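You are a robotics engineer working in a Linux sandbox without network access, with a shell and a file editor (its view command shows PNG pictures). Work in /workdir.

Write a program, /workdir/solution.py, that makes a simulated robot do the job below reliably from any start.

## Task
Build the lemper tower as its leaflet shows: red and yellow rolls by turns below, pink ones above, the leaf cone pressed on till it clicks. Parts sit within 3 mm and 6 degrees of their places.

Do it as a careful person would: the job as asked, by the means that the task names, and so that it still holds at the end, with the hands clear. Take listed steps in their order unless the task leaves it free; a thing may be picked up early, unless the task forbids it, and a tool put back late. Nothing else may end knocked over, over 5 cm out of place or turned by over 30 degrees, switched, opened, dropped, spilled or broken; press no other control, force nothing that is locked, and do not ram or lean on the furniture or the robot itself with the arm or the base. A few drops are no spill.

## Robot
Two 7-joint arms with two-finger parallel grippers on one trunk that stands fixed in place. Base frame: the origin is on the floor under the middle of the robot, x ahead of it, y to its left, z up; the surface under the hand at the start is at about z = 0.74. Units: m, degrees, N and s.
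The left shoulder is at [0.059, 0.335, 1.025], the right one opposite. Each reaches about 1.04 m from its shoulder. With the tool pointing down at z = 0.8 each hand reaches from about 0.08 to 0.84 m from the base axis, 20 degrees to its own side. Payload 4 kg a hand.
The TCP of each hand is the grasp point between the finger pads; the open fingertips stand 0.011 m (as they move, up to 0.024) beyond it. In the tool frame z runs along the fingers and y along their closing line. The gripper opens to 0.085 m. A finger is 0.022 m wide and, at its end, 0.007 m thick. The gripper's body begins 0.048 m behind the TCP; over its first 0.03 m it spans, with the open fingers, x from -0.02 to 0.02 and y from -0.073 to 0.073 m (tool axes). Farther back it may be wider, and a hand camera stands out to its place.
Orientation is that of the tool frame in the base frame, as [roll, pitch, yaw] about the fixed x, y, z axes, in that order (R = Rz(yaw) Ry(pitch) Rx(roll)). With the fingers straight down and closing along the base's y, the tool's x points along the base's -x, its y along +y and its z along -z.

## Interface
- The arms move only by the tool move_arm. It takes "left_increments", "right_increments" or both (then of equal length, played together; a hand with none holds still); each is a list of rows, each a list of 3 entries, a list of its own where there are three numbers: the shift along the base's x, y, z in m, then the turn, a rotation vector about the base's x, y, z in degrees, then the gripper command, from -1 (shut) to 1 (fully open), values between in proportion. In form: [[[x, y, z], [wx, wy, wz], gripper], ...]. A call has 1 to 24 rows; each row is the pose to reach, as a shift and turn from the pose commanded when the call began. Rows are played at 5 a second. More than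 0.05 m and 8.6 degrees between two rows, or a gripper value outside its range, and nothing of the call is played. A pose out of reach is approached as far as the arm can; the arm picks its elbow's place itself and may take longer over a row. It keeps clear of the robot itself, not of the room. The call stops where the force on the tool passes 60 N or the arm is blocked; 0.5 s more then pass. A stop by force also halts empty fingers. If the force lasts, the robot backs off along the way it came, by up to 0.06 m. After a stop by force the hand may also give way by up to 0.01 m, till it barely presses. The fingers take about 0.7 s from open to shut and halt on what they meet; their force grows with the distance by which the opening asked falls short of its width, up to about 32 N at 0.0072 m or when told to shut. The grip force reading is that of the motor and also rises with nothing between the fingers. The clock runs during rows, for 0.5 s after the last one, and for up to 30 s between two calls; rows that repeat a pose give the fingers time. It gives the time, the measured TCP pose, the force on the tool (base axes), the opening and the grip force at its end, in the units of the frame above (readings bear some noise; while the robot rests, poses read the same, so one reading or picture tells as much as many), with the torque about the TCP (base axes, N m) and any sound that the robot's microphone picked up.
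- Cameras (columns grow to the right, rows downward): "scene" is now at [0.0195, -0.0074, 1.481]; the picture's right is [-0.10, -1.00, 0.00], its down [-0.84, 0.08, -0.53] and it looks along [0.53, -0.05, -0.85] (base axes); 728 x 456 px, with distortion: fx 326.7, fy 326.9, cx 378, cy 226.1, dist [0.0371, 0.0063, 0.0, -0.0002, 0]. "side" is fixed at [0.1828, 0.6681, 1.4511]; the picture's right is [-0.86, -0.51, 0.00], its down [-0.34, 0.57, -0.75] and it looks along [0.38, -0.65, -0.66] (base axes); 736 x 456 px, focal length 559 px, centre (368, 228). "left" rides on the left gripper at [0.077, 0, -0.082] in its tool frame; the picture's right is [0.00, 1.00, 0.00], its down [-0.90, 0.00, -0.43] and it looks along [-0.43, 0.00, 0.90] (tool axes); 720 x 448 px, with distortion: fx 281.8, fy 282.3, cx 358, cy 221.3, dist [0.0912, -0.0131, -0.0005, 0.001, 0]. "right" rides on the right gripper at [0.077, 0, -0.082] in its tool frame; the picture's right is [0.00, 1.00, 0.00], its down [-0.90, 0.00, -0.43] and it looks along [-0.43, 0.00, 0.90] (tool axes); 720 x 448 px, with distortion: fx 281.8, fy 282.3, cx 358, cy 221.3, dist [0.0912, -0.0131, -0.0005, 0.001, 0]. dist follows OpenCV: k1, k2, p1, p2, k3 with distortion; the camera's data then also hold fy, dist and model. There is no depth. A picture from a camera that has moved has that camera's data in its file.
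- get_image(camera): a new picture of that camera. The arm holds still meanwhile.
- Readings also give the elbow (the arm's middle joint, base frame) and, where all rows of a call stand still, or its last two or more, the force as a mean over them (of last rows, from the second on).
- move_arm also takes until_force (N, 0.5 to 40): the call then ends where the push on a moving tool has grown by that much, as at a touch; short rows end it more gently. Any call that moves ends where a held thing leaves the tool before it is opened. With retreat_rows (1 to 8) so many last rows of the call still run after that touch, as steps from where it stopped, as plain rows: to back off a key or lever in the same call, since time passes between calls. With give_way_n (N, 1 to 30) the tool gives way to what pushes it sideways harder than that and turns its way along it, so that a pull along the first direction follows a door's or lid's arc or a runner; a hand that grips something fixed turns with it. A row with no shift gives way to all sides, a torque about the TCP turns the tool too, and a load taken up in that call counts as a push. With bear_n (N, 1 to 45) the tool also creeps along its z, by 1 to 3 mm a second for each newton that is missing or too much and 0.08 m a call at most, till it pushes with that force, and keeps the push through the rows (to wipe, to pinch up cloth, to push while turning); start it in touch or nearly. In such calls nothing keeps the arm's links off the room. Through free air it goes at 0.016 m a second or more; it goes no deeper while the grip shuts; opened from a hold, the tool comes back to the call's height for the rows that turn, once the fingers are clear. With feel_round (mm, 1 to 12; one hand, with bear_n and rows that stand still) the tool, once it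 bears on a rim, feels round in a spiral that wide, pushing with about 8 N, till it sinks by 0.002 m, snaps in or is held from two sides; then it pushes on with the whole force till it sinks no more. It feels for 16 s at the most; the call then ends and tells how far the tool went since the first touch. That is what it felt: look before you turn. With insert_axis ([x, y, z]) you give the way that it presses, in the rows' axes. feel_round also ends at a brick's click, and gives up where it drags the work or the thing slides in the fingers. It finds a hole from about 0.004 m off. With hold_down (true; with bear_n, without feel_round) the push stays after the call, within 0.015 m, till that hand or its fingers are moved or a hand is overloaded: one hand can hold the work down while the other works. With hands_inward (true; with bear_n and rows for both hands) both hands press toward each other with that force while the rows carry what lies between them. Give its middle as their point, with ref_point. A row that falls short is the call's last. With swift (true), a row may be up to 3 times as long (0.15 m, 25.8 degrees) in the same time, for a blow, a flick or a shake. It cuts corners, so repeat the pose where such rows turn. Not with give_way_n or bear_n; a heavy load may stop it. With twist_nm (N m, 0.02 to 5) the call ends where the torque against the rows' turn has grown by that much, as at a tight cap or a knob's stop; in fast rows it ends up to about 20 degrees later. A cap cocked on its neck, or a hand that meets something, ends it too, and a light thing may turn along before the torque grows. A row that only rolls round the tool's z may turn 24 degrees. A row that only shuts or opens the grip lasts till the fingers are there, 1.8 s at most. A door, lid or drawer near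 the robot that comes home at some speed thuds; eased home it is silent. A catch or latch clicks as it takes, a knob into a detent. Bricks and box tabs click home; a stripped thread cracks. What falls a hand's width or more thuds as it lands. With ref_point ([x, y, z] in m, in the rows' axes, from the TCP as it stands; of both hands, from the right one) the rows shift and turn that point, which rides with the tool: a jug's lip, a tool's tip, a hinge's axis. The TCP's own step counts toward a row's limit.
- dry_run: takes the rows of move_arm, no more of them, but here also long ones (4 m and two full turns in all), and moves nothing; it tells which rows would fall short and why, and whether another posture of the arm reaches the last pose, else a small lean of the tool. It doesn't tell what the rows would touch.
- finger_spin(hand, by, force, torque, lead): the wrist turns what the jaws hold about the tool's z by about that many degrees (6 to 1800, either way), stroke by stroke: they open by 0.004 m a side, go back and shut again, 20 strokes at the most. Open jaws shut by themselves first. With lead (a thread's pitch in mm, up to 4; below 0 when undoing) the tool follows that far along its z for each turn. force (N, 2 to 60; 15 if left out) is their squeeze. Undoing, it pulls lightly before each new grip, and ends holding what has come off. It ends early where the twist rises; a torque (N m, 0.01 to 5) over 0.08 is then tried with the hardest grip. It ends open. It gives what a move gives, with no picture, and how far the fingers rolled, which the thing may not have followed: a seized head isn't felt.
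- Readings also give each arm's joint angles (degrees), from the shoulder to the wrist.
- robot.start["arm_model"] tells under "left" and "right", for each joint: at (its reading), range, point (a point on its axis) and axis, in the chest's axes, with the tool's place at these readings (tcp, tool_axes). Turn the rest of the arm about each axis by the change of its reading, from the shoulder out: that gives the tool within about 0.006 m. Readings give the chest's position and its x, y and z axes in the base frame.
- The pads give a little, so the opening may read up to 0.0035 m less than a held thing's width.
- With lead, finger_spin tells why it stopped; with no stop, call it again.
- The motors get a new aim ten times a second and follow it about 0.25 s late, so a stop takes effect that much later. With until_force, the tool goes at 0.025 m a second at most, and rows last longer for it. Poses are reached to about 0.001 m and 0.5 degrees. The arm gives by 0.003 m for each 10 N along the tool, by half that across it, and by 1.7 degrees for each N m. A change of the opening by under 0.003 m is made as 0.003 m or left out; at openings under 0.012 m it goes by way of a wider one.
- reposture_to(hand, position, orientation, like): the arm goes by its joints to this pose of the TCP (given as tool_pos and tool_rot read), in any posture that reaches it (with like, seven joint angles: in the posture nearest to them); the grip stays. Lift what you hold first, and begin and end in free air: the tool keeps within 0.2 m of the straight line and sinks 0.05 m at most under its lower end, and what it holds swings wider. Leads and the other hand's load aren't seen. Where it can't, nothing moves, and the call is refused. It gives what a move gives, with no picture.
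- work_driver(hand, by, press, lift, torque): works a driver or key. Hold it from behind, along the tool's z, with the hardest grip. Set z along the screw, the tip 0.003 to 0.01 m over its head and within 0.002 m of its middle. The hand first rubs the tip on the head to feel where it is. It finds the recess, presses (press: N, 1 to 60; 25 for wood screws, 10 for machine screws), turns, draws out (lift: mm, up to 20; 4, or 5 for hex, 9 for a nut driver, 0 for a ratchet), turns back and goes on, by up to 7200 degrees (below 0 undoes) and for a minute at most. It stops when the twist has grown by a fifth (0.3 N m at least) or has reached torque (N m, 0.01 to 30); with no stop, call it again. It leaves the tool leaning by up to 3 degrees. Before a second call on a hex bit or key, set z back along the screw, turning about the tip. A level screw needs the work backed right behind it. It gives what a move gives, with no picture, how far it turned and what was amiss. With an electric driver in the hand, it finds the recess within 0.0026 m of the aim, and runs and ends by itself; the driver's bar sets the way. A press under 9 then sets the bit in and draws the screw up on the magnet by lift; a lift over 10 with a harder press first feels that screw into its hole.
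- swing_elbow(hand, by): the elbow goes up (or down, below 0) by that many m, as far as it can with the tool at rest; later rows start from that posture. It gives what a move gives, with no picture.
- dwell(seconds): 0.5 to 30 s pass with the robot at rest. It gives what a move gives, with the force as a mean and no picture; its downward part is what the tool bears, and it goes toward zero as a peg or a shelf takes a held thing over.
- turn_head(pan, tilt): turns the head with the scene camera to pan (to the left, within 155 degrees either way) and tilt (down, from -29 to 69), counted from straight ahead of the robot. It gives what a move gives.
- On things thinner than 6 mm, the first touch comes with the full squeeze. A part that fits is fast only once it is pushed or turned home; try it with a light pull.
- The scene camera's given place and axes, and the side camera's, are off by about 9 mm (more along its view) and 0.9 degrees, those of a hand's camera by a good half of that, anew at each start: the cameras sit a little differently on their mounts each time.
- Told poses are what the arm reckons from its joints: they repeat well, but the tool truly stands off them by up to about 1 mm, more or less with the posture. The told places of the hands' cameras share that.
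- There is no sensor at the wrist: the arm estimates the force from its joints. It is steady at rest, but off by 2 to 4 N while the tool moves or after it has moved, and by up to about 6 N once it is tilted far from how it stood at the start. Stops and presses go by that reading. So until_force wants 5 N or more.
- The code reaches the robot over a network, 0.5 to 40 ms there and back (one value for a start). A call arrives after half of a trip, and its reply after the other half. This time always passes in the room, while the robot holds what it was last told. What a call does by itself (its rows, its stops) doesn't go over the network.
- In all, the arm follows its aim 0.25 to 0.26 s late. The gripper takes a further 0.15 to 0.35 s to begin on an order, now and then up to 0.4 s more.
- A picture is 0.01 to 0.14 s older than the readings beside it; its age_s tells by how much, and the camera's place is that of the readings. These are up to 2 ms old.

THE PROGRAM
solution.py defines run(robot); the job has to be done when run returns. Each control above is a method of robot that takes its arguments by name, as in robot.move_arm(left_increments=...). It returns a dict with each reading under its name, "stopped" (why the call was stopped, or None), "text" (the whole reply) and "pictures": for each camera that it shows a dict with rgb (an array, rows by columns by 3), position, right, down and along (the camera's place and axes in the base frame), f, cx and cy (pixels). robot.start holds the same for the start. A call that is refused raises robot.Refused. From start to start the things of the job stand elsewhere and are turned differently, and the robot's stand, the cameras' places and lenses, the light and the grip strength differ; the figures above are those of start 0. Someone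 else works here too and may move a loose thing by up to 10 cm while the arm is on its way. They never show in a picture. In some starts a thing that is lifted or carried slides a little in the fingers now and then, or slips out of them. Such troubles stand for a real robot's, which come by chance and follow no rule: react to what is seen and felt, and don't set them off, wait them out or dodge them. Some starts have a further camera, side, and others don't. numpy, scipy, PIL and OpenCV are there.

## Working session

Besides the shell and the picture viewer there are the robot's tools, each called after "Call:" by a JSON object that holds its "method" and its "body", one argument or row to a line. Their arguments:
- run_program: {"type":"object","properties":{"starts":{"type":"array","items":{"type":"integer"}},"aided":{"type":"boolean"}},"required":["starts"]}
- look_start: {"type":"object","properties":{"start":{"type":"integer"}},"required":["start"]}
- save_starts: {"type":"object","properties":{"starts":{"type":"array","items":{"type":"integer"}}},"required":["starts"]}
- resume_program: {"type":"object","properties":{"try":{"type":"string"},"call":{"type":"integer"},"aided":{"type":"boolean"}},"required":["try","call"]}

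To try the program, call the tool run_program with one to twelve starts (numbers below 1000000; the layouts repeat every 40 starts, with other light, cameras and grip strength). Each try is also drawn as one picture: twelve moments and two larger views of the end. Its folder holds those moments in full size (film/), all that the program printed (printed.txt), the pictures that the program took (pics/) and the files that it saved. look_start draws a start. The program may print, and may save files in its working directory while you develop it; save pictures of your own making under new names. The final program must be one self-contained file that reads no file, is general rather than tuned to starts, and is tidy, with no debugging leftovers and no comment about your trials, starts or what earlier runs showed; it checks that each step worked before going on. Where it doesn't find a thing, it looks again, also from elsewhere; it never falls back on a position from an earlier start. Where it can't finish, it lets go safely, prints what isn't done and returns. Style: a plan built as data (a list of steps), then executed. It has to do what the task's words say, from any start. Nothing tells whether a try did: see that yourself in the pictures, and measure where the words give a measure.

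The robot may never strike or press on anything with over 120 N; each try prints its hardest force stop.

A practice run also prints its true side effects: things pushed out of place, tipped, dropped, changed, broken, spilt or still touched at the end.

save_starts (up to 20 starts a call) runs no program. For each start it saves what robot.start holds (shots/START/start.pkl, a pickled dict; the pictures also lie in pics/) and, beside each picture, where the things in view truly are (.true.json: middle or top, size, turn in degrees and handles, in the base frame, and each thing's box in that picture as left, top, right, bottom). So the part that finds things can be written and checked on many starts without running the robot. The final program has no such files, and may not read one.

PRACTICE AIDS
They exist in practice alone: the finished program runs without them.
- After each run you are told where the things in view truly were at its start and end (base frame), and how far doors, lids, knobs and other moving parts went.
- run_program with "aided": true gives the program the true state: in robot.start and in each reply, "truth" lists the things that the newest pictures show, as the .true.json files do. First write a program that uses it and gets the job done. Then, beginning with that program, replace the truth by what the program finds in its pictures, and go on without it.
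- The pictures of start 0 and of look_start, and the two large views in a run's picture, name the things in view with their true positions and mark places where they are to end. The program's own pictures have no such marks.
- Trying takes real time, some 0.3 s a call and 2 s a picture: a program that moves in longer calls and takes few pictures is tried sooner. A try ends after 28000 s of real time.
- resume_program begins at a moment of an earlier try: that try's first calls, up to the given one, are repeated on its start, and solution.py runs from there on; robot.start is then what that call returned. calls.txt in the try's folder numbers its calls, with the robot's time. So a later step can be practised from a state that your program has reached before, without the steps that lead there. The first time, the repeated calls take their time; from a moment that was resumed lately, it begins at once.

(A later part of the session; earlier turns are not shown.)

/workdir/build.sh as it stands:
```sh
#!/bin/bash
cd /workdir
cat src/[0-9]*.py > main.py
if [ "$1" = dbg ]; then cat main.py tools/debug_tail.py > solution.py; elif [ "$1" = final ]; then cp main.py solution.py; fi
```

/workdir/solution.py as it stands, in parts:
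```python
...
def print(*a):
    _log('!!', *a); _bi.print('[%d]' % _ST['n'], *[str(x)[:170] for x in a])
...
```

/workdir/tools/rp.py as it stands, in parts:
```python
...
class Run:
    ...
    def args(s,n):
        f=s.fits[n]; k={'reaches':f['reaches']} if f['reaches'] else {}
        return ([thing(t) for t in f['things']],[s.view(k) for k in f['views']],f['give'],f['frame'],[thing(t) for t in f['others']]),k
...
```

Call:
{"method": "run_program", "body": {
  "starts": [33,35,36,39,57,58,59,60],
  "aided": true
}}

```text
start 33: the program ran to its end; ended at 648 s after 362 calls; force stops 0; side effects: none; picture: runs/043_start33/film.png
truly, at the start (base frame, m): tower base middle [0.585, 0.063, 0.816], turned -87.0 degrees; bamboo spacer middle [0.727, -0.137, 0.752], turned 92.0 degrees; upper tier middle [0.557, -0.2, 0.773], turned -91.0 degrees; red party roll middle [0.48, 0.226, 0.766], turned -88.0 degrees; yellow party roll middle [0.448, 0.306, 0.766], turned 119.0 degrees; red party roll middle [0.569, 0.377, 0.766], turned -60.0 degrees; yellow party roll middle [0.673, 0.425, 0.766], turned -23.0 degrees; red party roll middle [0.647, 0.309, 0.766], turned -95.0 degrees; yellow party roll middle [0.563, 0.225, 0.766], turned -89.0 degrees; pink party roll middle [0.47, 0.434, 0.766], turned 116.0 degrees; pink party roll middle [0.564, 0.31, 0.766], turned -95.0 degrees; pink party roll middle [0.646, 0.224, 0.766], turned -89.0 degrees; leaf cone middle [0.616, -0.483, 0.753], turned -8.0 degrees; tower parts board middle [0.561, 0.04, 0.744], turned -91.0 degrees
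truly, at the end (base frame, m): tower base middle [0.585, 0.062, 0.816], turned -87.0 degrees; bamboo spacer middle [0.584, 0.062, 0.79], turned -142.0 degrees; upper tier middle [0.585, 0.062, 0.843], turned -87.0 degrees; red party roll middle [0.618, 0.129, 0.778], turned -27.0 degrees; yellow party roll middle [0.551, -0.004, 0.778], turned -27.0 degrees; red party roll middle [0.625, 0.0, 0.778], turned -147.0 degrees; yellow party roll middle [0.543, 0.125, 0.778], turned 33.0 degrees; red party roll middle [0.51, 0.058, 0.778], turned 93.0 degrees; yellow party roll middle [0.66, 0.067, 0.778], turned -87.0 degrees; pink party roll middle [0.557, 0.103, 0.843], turned 33.0 degrees; pink party roll middle [0.635, 0.065, 0.843], turned -87.0 degrees; pink party roll middle [0.561, 0.017, 0.843], turned 153.0 degrees; leaf cone middle [0.585, 0.062, 0.905], turned -163.0 degrees
[361] The tower is built.
pics 94 real 738s

start 35: the program ran to its end; ended at 815 s after 468 calls; force stops 0; side effects: none; picture: runs/043_start35/film.png
truly, at the start (base frame, m): tower base middle [0.53, -0.044, 0.816], turned -89.0 degrees; bamboo spacer middle [0.437, -0.444, 0.778], turned -137.0 degrees; upper tier middle [0.481, -0.301, 0.773], turned -84.0 degrees; red party roll middle [0.443, 0.139, 0.766], turned -86.0 degrees; yellow party roll middle [0.404, 0.225, 0.766], turned 34.0 degrees; red party roll middle [0.577, 0.371, 0.766], turned -87.0 degrees; yellow party roll middle [0.606, 0.313, 0.766], turned -86.0 degrees; red party roll middle [0.607, 0.228, 0.766], turned -93.0 degrees; yellow party roll middle [0.526, 0.141, 0.766], turned -87.0 degrees; pink party roll middle [0.441, 0.368, 0.766], turned 122.0 degrees; pink party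 roll middle [0.531, 0.245, 0.766], turned 7.0 degrees; pink party roll middle [0.609, 0.143, 0.766], turned -87.0 degrees; leaf cone middle [0.653, -0.463, 0.762], turned -56.0 degrees; tower parts board middle [0.53, -0.044, 0.744], turned -89.0 degrees; tower leaflet middle [0.81, 0.097, 0.873], turned -93.0 degrees
truly, at the end (base frame, m): tower base middle [0.526, -0.013, 0.816], turned -89.0 degrees; bamboo spacer middle [0.526, -0.013, 0.79], turned -161.0 degrees; upper tier middle [0.527, -0.014, 0.843], turned 151.0 degrees; red party roll middle [0.562, 0.052, 0.778], turned -29.0 degrees; yellow party roll middle [0.6, -0.012, 0.778], turned 91.0 degrees; red party roll middle [0.564, -0.077, 0.778], turned -149.0 degrees; yellow party roll middle [0.487, 0.051, 0.778], turned 32.0 degrees; red party roll middle [0.452, -0.015, 0.778], turned 91.0 degrees; yellow party roll middle [0.491, -0.079, 0.778], turned -29.0 degrees; pink party roll middle [0.577, -0.012, 0.843], turned 92.0 degrees; pink party roll middle [0.502, -0.057, 0.843], turned -29.0 degrees; pink party roll middle [0.501, 0.028, 0.843], turned -149.0 degrees; leaf cone middle [0.526, -0.013, 0.905], turned 137.0 degrees
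[131] Trouble: the red roll has slipped out of the fingers.
[422] Trouble: the right arm was stopped: stopped in row 7 (right hand): the held thing left the tool; the commanded pose is now the measured one.
[467] The tower is built.
pics 112 real 880s

start 36: the program ran to its end; ended at 702 s after 371 calls; force stops 0; side effects: none; picture: runs/043_start36/film.png
truly, at the start (base frame, m): tower base middle [0.409, -0.065, 0.816], turned -88.0 degrees; bamboo spacer middle [0.51, -0.431, 0.778], turned 24.0 degrees; upper tier middle [0.416, -0.305, 0.773], turned -88.0 degrees; red party roll middle [0.32, 0.118, 0.766], turned -85.0 degrees; yellow party roll middle [0.282, 0.18, 0.766], turned 97.0 degrees; red party roll middle [0.398, 0.307, 0.766], turned -141.0 degrees; yellow party roll middle [0.481, 0.293, 0.766], turned -85.0 degrees; red party roll middle [0.494, 0.224, 0.766], turned 65.0 degrees; yellow party roll middle [0.407, 0.112, 0.766], turned 135.0 degrees; pink party roll middle [0.297, 0.321, 0.766], turned 81.0 degrees; pink party roll middle [0.382, 0.234, 0.766], turned -96.0 degrees; pink party roll middle [0.486, 0.123, 0.766], turned -86.0 degrees; leaf cone middle [0.441, -0.475, 0.762], turned -142.0 degrees; tower parts board middle [0.409, -0.065, 0.744], turned -88.0 degrees; tower leaflet middle [0.769, 0.062, 0.873], turned -74.0 degrees
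truly, at the end (base frame, m): tower base middle [0.409, -0.065, 0.816], turned -88.0 degrees; bamboo spacer middle [0.41, -0.065, 0.79], turned -64.0 degrees; upper tier middle [0.409, -0.065, 0.843], turned 152.0 degrees; red party roll middle [0.444, 0.0, 0.778], turned -28.0 degrees; yellow party roll middle [0.369, -0.001, 0.778], turned -149.0 degrees; red party roll middle [0.448, -0.127, 0.778], turned -149.0 degrees; yellow party roll middle [0.374, -0.129, 0.778], turned 151.0 degrees; red party roll middle [0.335, -0.067, 0.778], turned -88.0 degrees; yellow party roll middle [0.483, -0.062, 0.778], turned 92.0 degrees; pink party roll middle [0.387, -0.109, 0.843], turned 152.0 degrees; pink party roll middle [0.383, -0.023, 0.843], turned 31.0 degrees; pink party roll middle [0.459, -0.064, 0.843], turned -89.0 degrees; leaf cone middle [0.409, -0.065, 0.905], turned -72.0 degrees; sieve disc middle [0.545, -0.585, 0.75], turned -90.0 degrees; drip pan middle [0.569, -0.735, 0.75], turned -90.0 degrees
[370] The tower is built.
pics 97 real 780s

start 39: the program ran to its end; ended at 641 s after 348 calls; force stops 0; side effects: none; picture: runs/043_start39/film.png
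truly, at the start (base frame, m): tower base middle [0.461, -0.034, 0.816], turned -90.0 degrees; bamboo spacer middle [0.365, -0.439, 0.778], turned 133.0 degrees; upper tier middle [0.462, -0.274, 0.773], turned -90.0 degrees; red party roll middle [0.376, 0.15, 0.766], turned -87.0 degrees; yellow party roll middle [0.376, 0.235, 0.766], turned -94.0 degrees; red party roll middle [0.419, 0.352, 0.766], turned 46.0 degrees; yellow party roll middle [0.557, 0.308, 0.766], turned 122.0 degrees; red party roll middle [0.542, 0.236, 0.766], turned -94.0 degrees; yellow party roll middle [0.481, 0.145, 0.766], turned 178.0 degrees; pink party roll middle [0.326, 0.365, 0.764], turned -57.0 degrees; pink party roll middle [0.459, 0.236, 0.766], turned -94.0 degrees; pink party roll middle [0.565, 0.153, 0.766], turned -118.0 degrees; leaf cone middle [0.572, -0.414, 0.762], turned -70.0 degrees; tower parts board middle [0.461, -0.034, 0.744], turned -90.0 degrees
truly, at the end (base frame, m): tower base middle [0.461, -0.034, 0.816], turned -90.0 degrees; bamboo spacer middle [0.461, -0.034, 0.79], turned -162.0 degrees; upper tier middle [0.46, -0.034, 0.843], turned 151.0 degrees; red party roll middle [0.497, 0.03, 0.778], turned -30.0 degrees; yellow party roll middle [0.424, -0.099, 0.778], turned 150.0 degrees; red party roll middle [0.498, -0.098, 0.778], turned 30.0 degrees; yellow party roll middle [0.423, 0.03, 0.778], turned -150.0 degrees; red party roll middle [0.386, -0.034, 0.778], turned -90.0 degrees; yellow party roll middle [0.535, -0.034, 0.778], turned -90.0 degrees; pink party roll middle [0.436, -0.078, 0.843], turned 151.0 degrees; pink party roll middle [0.435, 0.008, 0.843], turned -149.0 degrees; pink party roll middle [0.51, -0.034, 0.843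], turned -90.0 degrees; leaf cone middle [0.461, -0.034, 0.905], turned -74.0 degrees; sieve disc middle [0.595, -0.585, 0.75], turned -90.0 degrees; drip pan middle [0.619, -0.735, 0.75], turned -90.0 degrees
[347] The tower is built.
pics 91 real 741s

start 57: the program ran to its end; ended at 815 s after 453 calls; force stops 0; side effects: none; picture: runs/043_start57/film.png
truly, at the start (base frame, m): tower base middle [0.501, 0.006, 0.816], turned -88.0 degrees; bamboo spacer middle [0.49, -0.465, 0.752], turned -179.0 degrees; upper tier middle [0.51, -0.234, 0.773], turned -88.0 degrees; red party roll middle [0.432, 0.17, 0.766], turned -179.0 degrees; yellow party roll middle [0.394, 0.343, 0.766], turned -80.0 degrees; red party roll middle [0.488, 0.361, 0.766], turned -86.0 degrees; yellow party roll middle [0.594, 0.429, 0.766], turned 43.0 degrees; red party roll middle [0.568, 0.325, 0.766], turned -150.0 degrees; yellow party roll middle [0.494, 0.191, 0.766], turned -86.0 degrees; pink party roll middle [0.42, 0.429, 0.766], turned 70.0 degrees; pink party roll middle [0.491, 0.276, 0.766], turned -92.0 degrees; pink party roll middle [0.585, 0.229, 0.766], turned -129.0 degrees; leaf cone middle [0.613, -0.469, 0.753], turned 32.0 degrees; tower parts board middle [0.501, 0.006, 0.744], turned -88.0 degrees
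truly, at the end (base frame, m): tower base middle [0.501, 0.006, 0.816], turned -88.0 degrees; bamboo spacer middle [0.5, 0.007, 0.79], turned 145.0 degrees; upper tier middle [0.501, 0.007, 0.843], turned -88.0 degrees; red party roll middle [0.541, -0.057, 0.778], turned -148.0 degrees; yellow party roll middle [0.466, -0.059, 0.778], turned 152.0 degrees; red party roll middle [0.535, 0.071, 0.778], turned -28.0 degrees; yellow party roll middle [0.461, 0.07, 0.778], turned -148.0 degrees; red party roll middle [0.426, 0.004, 0.778], turned 91.0 degrees; yellow party roll middle [0.576, 0.009, 0.778], turned -88.0 degrees; pink party roll middle [0.478, -0.037, 0.843], turned 152.0 degrees; pink party roll middle [0.475, 0.048, 0.843], turned 32.0 degrees; pink party roll middle [0.551, 0.009, 0.843], turned -88.0 degrees; leaf cone middle [0.501, 0.006, 0.905], turned 81.0 degrees
[335] Trouble: the pink roll has slipped out of the fingers.
[452] The tower is built.
pics 106 real 911s

start 58: the program ran to its end; ended at 622 s after 350 calls; force stops 0; side effects: none; picture: runs/043_start58/film.png
truly, at the start (base frame, m): tower base middle [0.513, 0.068, 0.816], turned -90.0 degrees; bamboo spacer middle [0.433, -0.321, 0.778], turned -11.0 degrees; upper tier middle [0.514, -0.172, 0.773], turned -90.0 degrees; red party roll middle [0.383, 0.234, 0.765], turned 111.0 degrees; yellow party roll middle [0.398, 0.337, 0.766], turned -167.0 degrees; red party roll middle [0.501, 0.474, 0.766], turned -176.0 degrees; yellow party roll middle [0.643, 0.48, 0.765], turned 99.0 degrees; red party roll middle [0.596, 0.338, 0.766], turned -94.0 degrees; yellow party roll middle [0.495, 0.251, 0.766], turned 46.0 degrees; pink party roll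 middle [0.425, 0.45, 0.766], turned 159.0 degrees; pink party roll middle [0.513, 0.338, 0.766], turned -94.0 degrees; pink party roll middle [0.596, 0.253, 0.766], turned -88.0 degrees; leaf cone middle [0.559, -0.407, 0.753], turned 121.0 degrees; tower parts board middle [0.513, 0.068, 0.744], turned -90.0 degrees
truly, at the end (base frame, m): tower base middle [0.513, 0.068, 0.816], turned -90.0 degrees; bamboo spacer middle [0.514, 0.067, 0.79], turned -17.0 degrees; upper tier middle [0.513, 0.068, 0.843], turned -90.0 degrees; red party roll middle [0.551, 0.132, 0.778], turned 150.0 degrees; yellow party roll middle [0.476, 0.133, 0.778], turned 30.0 degrees; red party roll middle [0.55, 0.004, 0.778], turned -150.0 degrees; yellow party roll middle [0.476, 0.003, 0.778], turned -30.0 degrees; red party roll middle [0.44, 0.067, 0.778], turned 90.0 degrees; yellow party roll middle [0.588, 0.068, 0.778], turned 90.0 degrees; pink party roll middle [0.489, 0.11, 0.843], turned 30.0 degrees; pink party roll middle [0.489, 0.026, 0.843], turned 149.0 degrees; pink party roll middle [0.564, 0.068, 0.843], turned -92.0 degrees; leaf cone middle [0.513, 0.068, 0.905], turned -74.0 degrees
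[349] The tower is built.
pics 91 real 707s

start 59: the program ran to its end; ended at 701 s after 393 calls; force stops 0; side effects: none; picture: runs/043_start59/film.png
truly, at the start (base frame, m): tower base middle [0.43, -0.043, 0.816], turned -94.0 degrees; bamboo spacer middle [0.348, -0.453, 0.778], turned -175.0 degrees; upper tier middle [0.415, -0.282, 0.773], turned -94.0 degrees; red party roll middle [0.359, 0.147, 0.766], turned -91.0 degrees; yellow party roll middle [0.332, 0.227, 0.766], turned 74.0 degrees; red party roll middle [0.453, 0.311, 0.766], turned -92.0 degrees; yellow party roll middle [0.563, 0.29, 0.766], turned 31.0 degrees; red party roll middle [0.53, 0.221, 0.766], turned -98.0 degrees; yellow party roll middle [0.442, 0.142, 0.766], turned -92.0 degrees; pink party roll middle [0.351, 0.299, 0.766], turned -32.0 degrees; pink party roll middle [0.447, 0.227, 0.766], turned -98.0 degrees; pink party roll middle [0.514, 0.144, 0.766], turned -1.0 degrees; leaf cone middle [0.512, -0.44, 0.762], turned -28.0 degrees; tower parts board middle [0.43, -0.043, 0.744], turned -94.0 degrees; tower leaflet middle [0.77, 0.036, 0.873], turned -91.0 degrees
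truly, at the end (base frame, m): tower base middle [0.43, -0.043, 0.816], turned -94.0 degrees; bamboo spacer middle [0.43, -0.042, 0.79], turned 68.0 degrees; upper tier middle [0.43, -0.042, 0.843], turned 146.0 degrees; red party roll middle [0.471, 0.019, 0.778], turned -34.0 degrees; yellow party roll middle [0.39, -0.105, 0.778], turned -34.0 degrees; red party roll middle [0.356, -0.038, 0.778], turned 86.0 degrees; yellow party roll middle [0.505, -0.048, 0.778], turned 86.0 degrees; red party roll middle [0.464, -0.109, 0.778], turned -154.0 degrees; yellow party roll middle [0.397, 0.025, 0.778], turned 26.0 degrees; pink party roll middle [0.403, -0.083, 0.843], turned 147.0 degrees; pink party roll middle [0.479, -0.045, 0.843], turned -94.0 degrees; pink party roll middle [0.408, 0.002, 0.843], turned 26.0 degrees; leaf cone middle [0.43, -0.043, 0.905], turned -53.0 degrees; sieve disc middle [0.595, -0.585, 0.75], turned -90.0 degrees
[62] Trouble: the right arm was stopped: stopped in row 17 (right hand): the held thing left the tool; the commanded pose is now the measured one.
[392] The tower is built.
pics 97 real 780s

start 60: the program ran to its end; ended at 640 s after 354 calls; force stops 0; side effects: none; picture: runs/043_start60/film.png
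truly, at the start (base frame, m): tower base middle [0.549, 0.017, 0.816], turned -89.0 degrees; bamboo spacer middle [0.559, -0.375, 0.778], turned -65.0 degrees; upper tier middle [0.501, -0.226, 0.773], turned 100.0 degrees; red party roll middle [0.462, 0.2, 0.766], turned -86.0 degrees; yellow party roll middle [0.431, 0.299, 0.766], turned -169.0 degrees; red party roll middle [0.541, 0.386, 0.766], turned -15.0 degrees; yellow party roll middle [0.668, 0.416, 0.765], turned 110.0 degrees; red party roll middle [0.639, 0.303, 0.766], turned -40.0 degrees; yellow party roll middle [0.545, 0.202, 0.766], turned -87.0 degrees; pink party roll middle [0.435, 0.417, 0.766], turned 138.0 degrees; pink party roll middle [0.55, 0.276, 0.766], turned 123.0 degrees; pink party roll middle [0.628, 0.204, 0.766], turned -87.0 degrees; leaf cone middle [0.634, -0.386, 0.762], turned -145.0 degrees; tower parts board middle [0.549, 0.017, 0.744], turned -89.0 degrees
truly, at the end (base frame, m): tower base middle [0.549, 0.017, 0.816], turned -89.0 degrees; bamboo spacer middle [0.549, 0.018, 0.79], turned -87.0 degrees; upper tier middle [0.549, 0.017, 0.843], turned 151.0 degrees; red party roll middle [0.585, 0.082, 0.778], turned -28.0 degrees; yellow party roll middle [0.624, 0.019, 0.778], turned -89.0 degrees; red party roll middle [0.475, 0.016, 0.778], turned 91.0 degrees; yellow party roll middle [0.514, -0.049, 0.778], turned -29.0 degrees; red party roll middle [0.588, -0.046, 0.778], turned -149.0 degrees; yellow party roll middle [0.51, 0.082, 0.778], turned 32.0 degrees; pink party roll middle [0.6, 0.018, 0.843], turned 92.0 degrees; pink party roll middle [0.525, -0.027, 0.843], turned -28.0 degrees; pink party roll middle [0.524, 0.059, 0.843], turned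 -149.0 degrees; leaf cone middle [0.549, 0.017, 0.905], turned -45.0 degrees
[353] The tower is built.
pics 93 real 750s
```

```bash
cd /workdir && cp -r src src_bak9 && ./build.sh final && wc -l solution.py && python3 -m py_compile solution.py && awk 'length>120{print FILENAME": "FNR": "length}' solution.py; python3 -m pyflakes solution.py 2>&1 | head; grep -n "#" solution.py | head -100
```

```text
2013 solution.py
solution.py: 897: 125
python3.13: No module named pyflakes
30:# ---------------------------------------------------------------------------------- geometry
151:# ---------------------------------------------------------------------------------- pictures
283:# ------------------------------------------------------------------------------------ shapes
581:# ----------------------------------------------------------------------------- fitting shapes
685:# ------------------------------------------------------------------------------ finding parts
883:# ----------------------------------------------------------------------------------- terrain
978:# -------------------------------------------------------------------------------------- arms
1243:# ---------------------------------------------------------------------------- planning moves
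1440:# ------------------------------------------------------------------- seeing and getting about
1657:# ---------------------------------------------------------------------------------- building
```

```bash
cd /workdir; cat build.sh; wc -l src/*
```

```text
#!/bin/bash
cd /workdir
cat src/[0-9]*.py > main.py
if [ "$1" = dbg ]; then cat main.py tools/debug_tail.py > solution.py; elif [ "$1" = final ]; then cp main.py solution.py; fi
  150 src/10_head.py
  132 src/20_view.py
  298 src/30_shapes.py
  104 src/40_fit.py
  197 src/45_find.py
   96 src/47_terrain.py
  265 src/50_arm.py
  197 src/60_plan.py
  217 src/70_place.py
  357 src/80_build.py
 2013 total
```

```bash
cd /workdir && sed -n 897p solution.py && cat > tools/unused.py <<'E'
import ast,re,sys
s=open('solution.py').read()
t=ast.parse(s)
names=[]
for n in ast.walk(t):
    if isinstance(n,(ast.FunctionDef,ast.ClassDef)): names.append(n.name)
for n in t.body:
    if isinstance(n,ast.Assign):
        for x in n.targets:
            for y in ast.walk(x):
                if isinstance(y,ast.Name): names.append(y.id)
    if isinstance(n,(ast.Import,ast.ImportFrom)):
        for a in n.names: names.append((a.asname or a.name).split('.')[0])
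for n in ast.walk(t):
    if isinstance(n,ast.Attribute) and isinstance(n.ctx,ast.Store): names.append(n.attr)
for x in sorted(set(names)):
    if len(re.findall(r'\b'+x+r'\b',s))<2: print('unused',x)
for f in ast.walk(t):
    if isinstance(f,ast.FunctionDef):
        st={n.id for n in ast.walk(f) if isinstance(n,ast.Name) and isinstance(n.ctx,ast.Store)}|{a.arg for a in f.args.args}
        ld={n.id for n in ast.walk(f) if isinstance(n,ast.Name) and isinstance(n.ctx,ast.Load)}
        u=st-ld-{'_','self'}
        if u: print(f.name,f.lineno,u)
E
python3 tools/unused.py; sed -n 1,290p solution.py
```

```text
        sums = cv2.blur(cv2.warpAffine(evidence, matrix, (size, size)), tuple(round(s / CELL) | 1 for s in BOARD_SIZE[::-1]))
pressed 346 {'axis', 'opening'}
pressed 538 {'axis', 'opening'}
ground 943 {'layer'}
"""Builds the lemper tower: red and yellow rolls by turns on the base, the spacer, the upper
tier, pink rolls over the yellow ones, and the leaf cone pressed on till it clicks.

The parts are found by fitting their known shapes to the hand cameras' pictures. Lengths are in
metres, angles in degrees, and poses are 4 x 4 matrices in the robot's base frame.
"""
from collections import namedtuple
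from dataclasses import dataclass
from functools import cached_property, lru_cache
from itertools import product

import cv2
import numpy as np
from scipy import ndimage
from scipy.spatial.transform import Rotation

TABLE_Z = 0.740
BOARD_Z = 0.749
BOARD_SIZE = (0.245, 0.860)
WORK_AREA = ((0.10, 1.00), (-0.84, 0.84))

X, Y, Z = np.eye(3)
DOWN = np.diag([-1.0, 1, -1, 1])


class Trouble(Exception):
    """An attempt went wrong; the step may be tried again."""


# ---------------------------------------------------------------------------------- geometry

def unit(v):
    return v / np.maximum(np.linalg.norm(v, axis=-1, keepdims=True), 1e-12)


def pose(position=(0, 0, 0), rotation=np.eye(3)):
    matrix = np.eye(4)
    matrix[:3, :3], matrix[:3, 3] = rotation, position
    return matrix


def turn(axis, degrees):
    return pose(rotation=cv2.Rodrigues(np.asarray(axis, float) * np.radians(degrees))[0])


def twist(step):
    """The pose for a shift and a rotation vector in radians."""
    return pose(step[:3], cv2.Rodrigues(np.array(step[3:], float))[0])


def inverse(p):
    return np.linalg.inv(p)


def apply(p, points):
    return np.asarray(points) @ p[:3, :3].T + p[:3, 3]


def shifted(p, shift):
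    return pose(shift) @ p


def turned(p, axis, degrees, pivot=None):
    """The pose turned about an axis of the base frame through the pivot (its own origin)."""
    pivot = p[:3, 3] if pivot is None else np.asarray(pivot)
    return pose(pivot) @ turn(axis, degrees) @ pose(-pivot) @ p


def rotvec(start, end):
    """The turn from one pose to another, in base axes and degrees."""
    return Rotation.from_matrix(end[:3, :3] @ start[:3, :3].T).as_rotvec(degrees=True)


def distance(a, b):
    return float(np.linalg.norm(a[:3, 3] - b[:3, 3]))


def swing(a, b):
    return float(np.linalg.norm(rotvec(a, b)))


def angle(u, v):
    return float(np.degrees(np.arccos(np.clip(unit(u) @ unit(v), -1, 1))))


def tilt(p):
    return angle(p[:3, 2], Z)


def heading(v):
    return float(np.degrees(np.arctan2(v[1], v[0])))


def wrap(degrees, period=360):
    return (degrees + period / 2) % period - period / 2


def ramp(value, low, high):
    return np.clip((value - low) / (high - low), 0, 1)


def spokes(count):
    a = (np.arange(count) + 0.5) * 2 * np.pi / count
    return np.c_[np.cos(a), np.sin(a), np.zeros(count)]


def square_grid(span, step):
    """Level shifts of up to span each way."""
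    return np.array(list(product(*[np.arange(-span, span + 1e-6, step)] * 2, [0])))


def box_points(low, high, step):
    """Points on the faces of a box."""
    axes = [np.linspace(a, b, max(2, int(np.ceil((b - a) / step)) + 1)) for a, b in zip(low, high)]
    grid = np.stack(np.meshgrid(*axes), -1).reshape(-1, 3)
    return grid[(np.isclose(grid, low) | np.isclose(grid, high)).any(1)]


def behind_boxes(eye, points, boxes):
    """Which points a box, given by two corners, hides from the eye."""
    boxes = np.asarray(boxes)
    rays = points - eye
    rays = np.where(np.abs(rays) < 1e-9, 1e-9, rays)
    t = (boxes[:, :, None, :] - eye) / rays
    near, far = t.min(1).max(-1), t.max(1).min(-1)
    return ((near < far) & (near < 1) & (far > 0)).any(0)


def finger_reach(opening):
    """How far the fingertips stand beyond the tool's point."""
    return np.interp(opening, [0, 0.025, 0.046, 0.065, 0.085], [0.024, 0.0235, 0.0215, 0.0175, 0.011])


def gripper_boxes(opening):
    """The hand's outline as boxes in the tool frame; the first two are the finger pads."""
    half, tip = opening / 2, finger_reach(opening)
    finger = [((-0.011, half, tip - 0.0375), (0.011, half + 0.0075, tip)),
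              ((-0.014, half + 0.002, tip - 0.045), (0.014, half + 0.016, tip - 0.031)),
              ((-0.019, half - 0.002, tip - 0.060), (0.019, half + 0.031, tip - 0.040)),
              ((-0.020, 0.0, -0.095), (0.020, 0.073, -0.048))]
    boxes = []
    for (x0, y0, z0), (x1, y1, z1) in finger:
        boxes += [((x0, y0, z0), (x1, y1, z1)), ((x0, -y1, z0), (x1, -y0, z1))]
    return np.array(boxes + [((-0.054, -0.018, -0.120), (-0.030, 0.018, -0.084)),
                             ((-0.038, -0.038, -0.150), (0.038, 0.038, -0.097)),
                             ((0.062, -0.015, -0.115), (0.099, 0.015, -0.083)),
                             ((0.0, -0.046, -0.175), (0.086, 0.046, -0.146)),
                             ((-0.046, -0.046, -0.360), (0.046, 0.046, -0.150))])


# ---------------------------------------------------------------------------------- pictures

COLOURS = ("table", "wood", "bamboo", "green", "red", "yellow", "pink", "white", "dark")
TABLE, WOOD, BAMBOO, GREEN, RED, YELLOW, PINK, WHITE, DARK = range(len(COLOURS))
WOOD_CHROMA = np.array([0.25, -0.40])
TABLE_CHROMA = np.array([-0.155, 0.03])


def log_colours(rgb):
    """ln(R/G), ln(B/G) and ln(G) of each pixel."""
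    red, green, blue = np.log(cv2.GaussianBlur(rgb, (0, 0), 0.7) + 6).transpose(2, 0, 1)
    return red - green, blue - green, green


class Camera:
    """What is learnt about one camera: how it sits on its mount, and its colour cast."""

    def __init__(self):
        self.mount = np.eye(4)
        self.counts = np.zeros((200, 200))

    def cast(self, a, b, light):
        """The chroma shift that puts the board's and the table's colours where they belong."""
        lit = light > 4.0
        self.counts += np.histogram2d(a[lit], b[lit], 200, [(-1, 1)] * 2)[0]
        density = np.sqrt(ndimage.gaussian_filter(self.counts, 1.5))
        shifts = np.mgrid[-15:16, -15:16].reshape(2, -1).T
        wood, table = (density[tuple((shifts + np.floor(c * 100 + 100).astype(int)).T)]
                       for c in (WOOD_CHROMA, TABLE_CHROMA))
        return shifts[np.argmax(wood * table)] / 100

    def classify(self, rgb):
        """How much each pixel looks like each of COLOURS, from 0 to 1."""
        a, b, light = log_colours(rgb)
        da, db = self.cast(a, b, light) + WOOD_CHROMA
        a, b = a - da, b - db
        table = ramp(np.hypot(a + 0.41, b - 0.42), 0.15, 0.09) * ramp(light, 3.6, 4.0)
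        brown = ramp(np.abs(b + 0.03), 0.30, 0.20) * ramp(light, 3.4, 3.8)
        wood = brown * ramp(a, -0.085, -0.045) * ramp(a, 0.25, 0.15)
        maps = [table,
                wood,
                brown * ramp(a, -0.045, -0.085) * ramp(a, -0.30, -0.22) + wood / 2,
                ramp(a, -0.17, -0.29) * ramp(b + a, -0.02, -0.16),
                ramp(a, 0.35, 0.55),
                ramp(b, -0.35, -0.6) * ramp(a, -0.26, -0.16),
                ramp(a + b, 0.25, 0.45) * ramp(b, 0.2, 0.33) * ramp(a, 0.55, 0.40),
                ramp(np.hypot(a + 0.2, b - 0.27), 0.22, 0.12) * ramp(light, 4.5, 4.9),
                ramp(light, 4.4, 3.9)]
        return np.stack(maps, -1).astype(np.float32)


class View:
    """A hand camera's picture, with the camera's place and the hand that is in the way."""

    def __init__(self, picture, camera, tool, opening):
        self.camera, self.tool, self.opening = camera, tool, opening
        axes = np.array([picture["right"], picture["down"], picture["along"]], float).T
        self.told = pose(picture["position"], Rotation.from_matrix(axes).as_matrix())
        self.focal = np.array([picture["f"], picture.get("fy", picture["f"])])
        self.centre = np.array([picture["cx"], picture["cy"]])
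        self.dist = np.array(picture.get("dist", np.zeros(5)), float)
        rgb = picture["rgb"].astype(np.float32)
        self.size = np.array(rgb.shape[1::-1])
        self.rgb = cv2.GaussianBlur(rgb, (0, 0), 0.6)
        self.maps = (camera.classify(rgb) * 255).astype(np.uint8)

    @property
    def pose(self):
        return self.told @ self.camera.mount

    @property
    def eye(self):
        return self.pose[:3, 3]

    def pixels(self, local):
        """The pixels of points that are given in the camera's own frame."""
        xy = local[..., :2] / np.maximum(local[..., 2:], 1e-3)
        x, y = xy[..., 0], xy[..., 1]
        k1, k2, p1, p2, k3 = self.dist
        r = np.minimum(x * x + y * y, 3.0)
        gain = 1 + r * (k1 + r * (k2 + r * k3))
        bent = np.stack([x * gain + 2 * p1 * x * y + p2 * (r + 2 * x * x),
                         y * gain + 2 * p2 * x * y + p1 * (r + 2 * y * y)], -1)
        return bent * self.focal + self.centre

    def project(self, points):
        return self.pixels(apply(inverse(self.pose), points))

    def on_level(self, pixels, z):
        """Where the rays of these pixels meet the level z."""
        matrix = np.array([[self.focal[0], 0, self.centre[0]], [0, self.focal[1], self.centre[1]], [0, 0, 1]])
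        xy = cv2.undistortPoints(np.array(pixels, float).reshape(-1, 1, 2), matrix, self.dist).reshape(-1, 2)
        rays = np.c_[xy, np.ones(len(xy))] @ self.pose[:3, :3].T
        return self.eye + rays * ((z - self.eye[2]) / np.minimum(rays[:, 2], -1e-3))[:, None]

    def inside(self, pixels, border=3):
        return ((pixels > border) & (pixels < self.size - 1 - border)).all(-1)

    def colour(self, pixels, which):
        """How much the pixels look like the colour, or each like its own colour."""
        at = np.clip(np.rint(pixels), 0, self.size - 1).astype(int)
        return self.maps[at[..., 1], at[..., 0], which] / 255

    def sees(self, points, others=()):
        """Which points lie in the picture and behind neither the hand nor one of the things."""
        seen = self.inside(self.project(points))
        eye = self.eye
        screens = [(self.tool, gripper_boxes(self.opening)[:8] + [[-0.002], [0.002]])]
        if len(points):
            middle = points.mean(0)
            ray, spread = unit(middle - eye), np.linalg.norm(points - middle, axis=1).max()
            for thing in others:
                offset = thing.pose[:3, 3] - eye
                if offset @ offset - (offset @ ray) ** 2 < (spread + thing.shape.size) ** 2:
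                    screens.append((thing.pose, thing.shape.screens))
        for place, boxes in screens:
            back = inverse(place)
            seen[seen] = ~behind_boxes(apply(back, eye), apply(back, points[seen]), boxes)
        return seen

    def cover(self, things):
        """The pixels that show the things, with a little to spare."""
        mask = np.zeros(self.size[::-1], np.uint8)
        for thing in things:
            r, top = thing.shape.post
            for corners in (thing.shape.corners, box_points((-r, -r, 0), (r, r, top), 1)):
                local = apply(inverse(self.pose) @ thing.pose, corners)
                if local[:, 2].min() > 0.02:
                    cv2.fillConvexPoly(mask, cv2.convexHull(np.rint(self.pixels(local)).astype(np.int32)), 1)
        return cv2.dilate(mask, np.ones((9, 9))) > 0


# ------------------------------------------------------------------------------------ shapes

ANY = -1
Edges = namedtuple("Edges", "points along outward inner outer")
Skin = namedtuple("Skin", "points normals colours")
Grip = namedtuple("Grip", "tool width opening cost")
```

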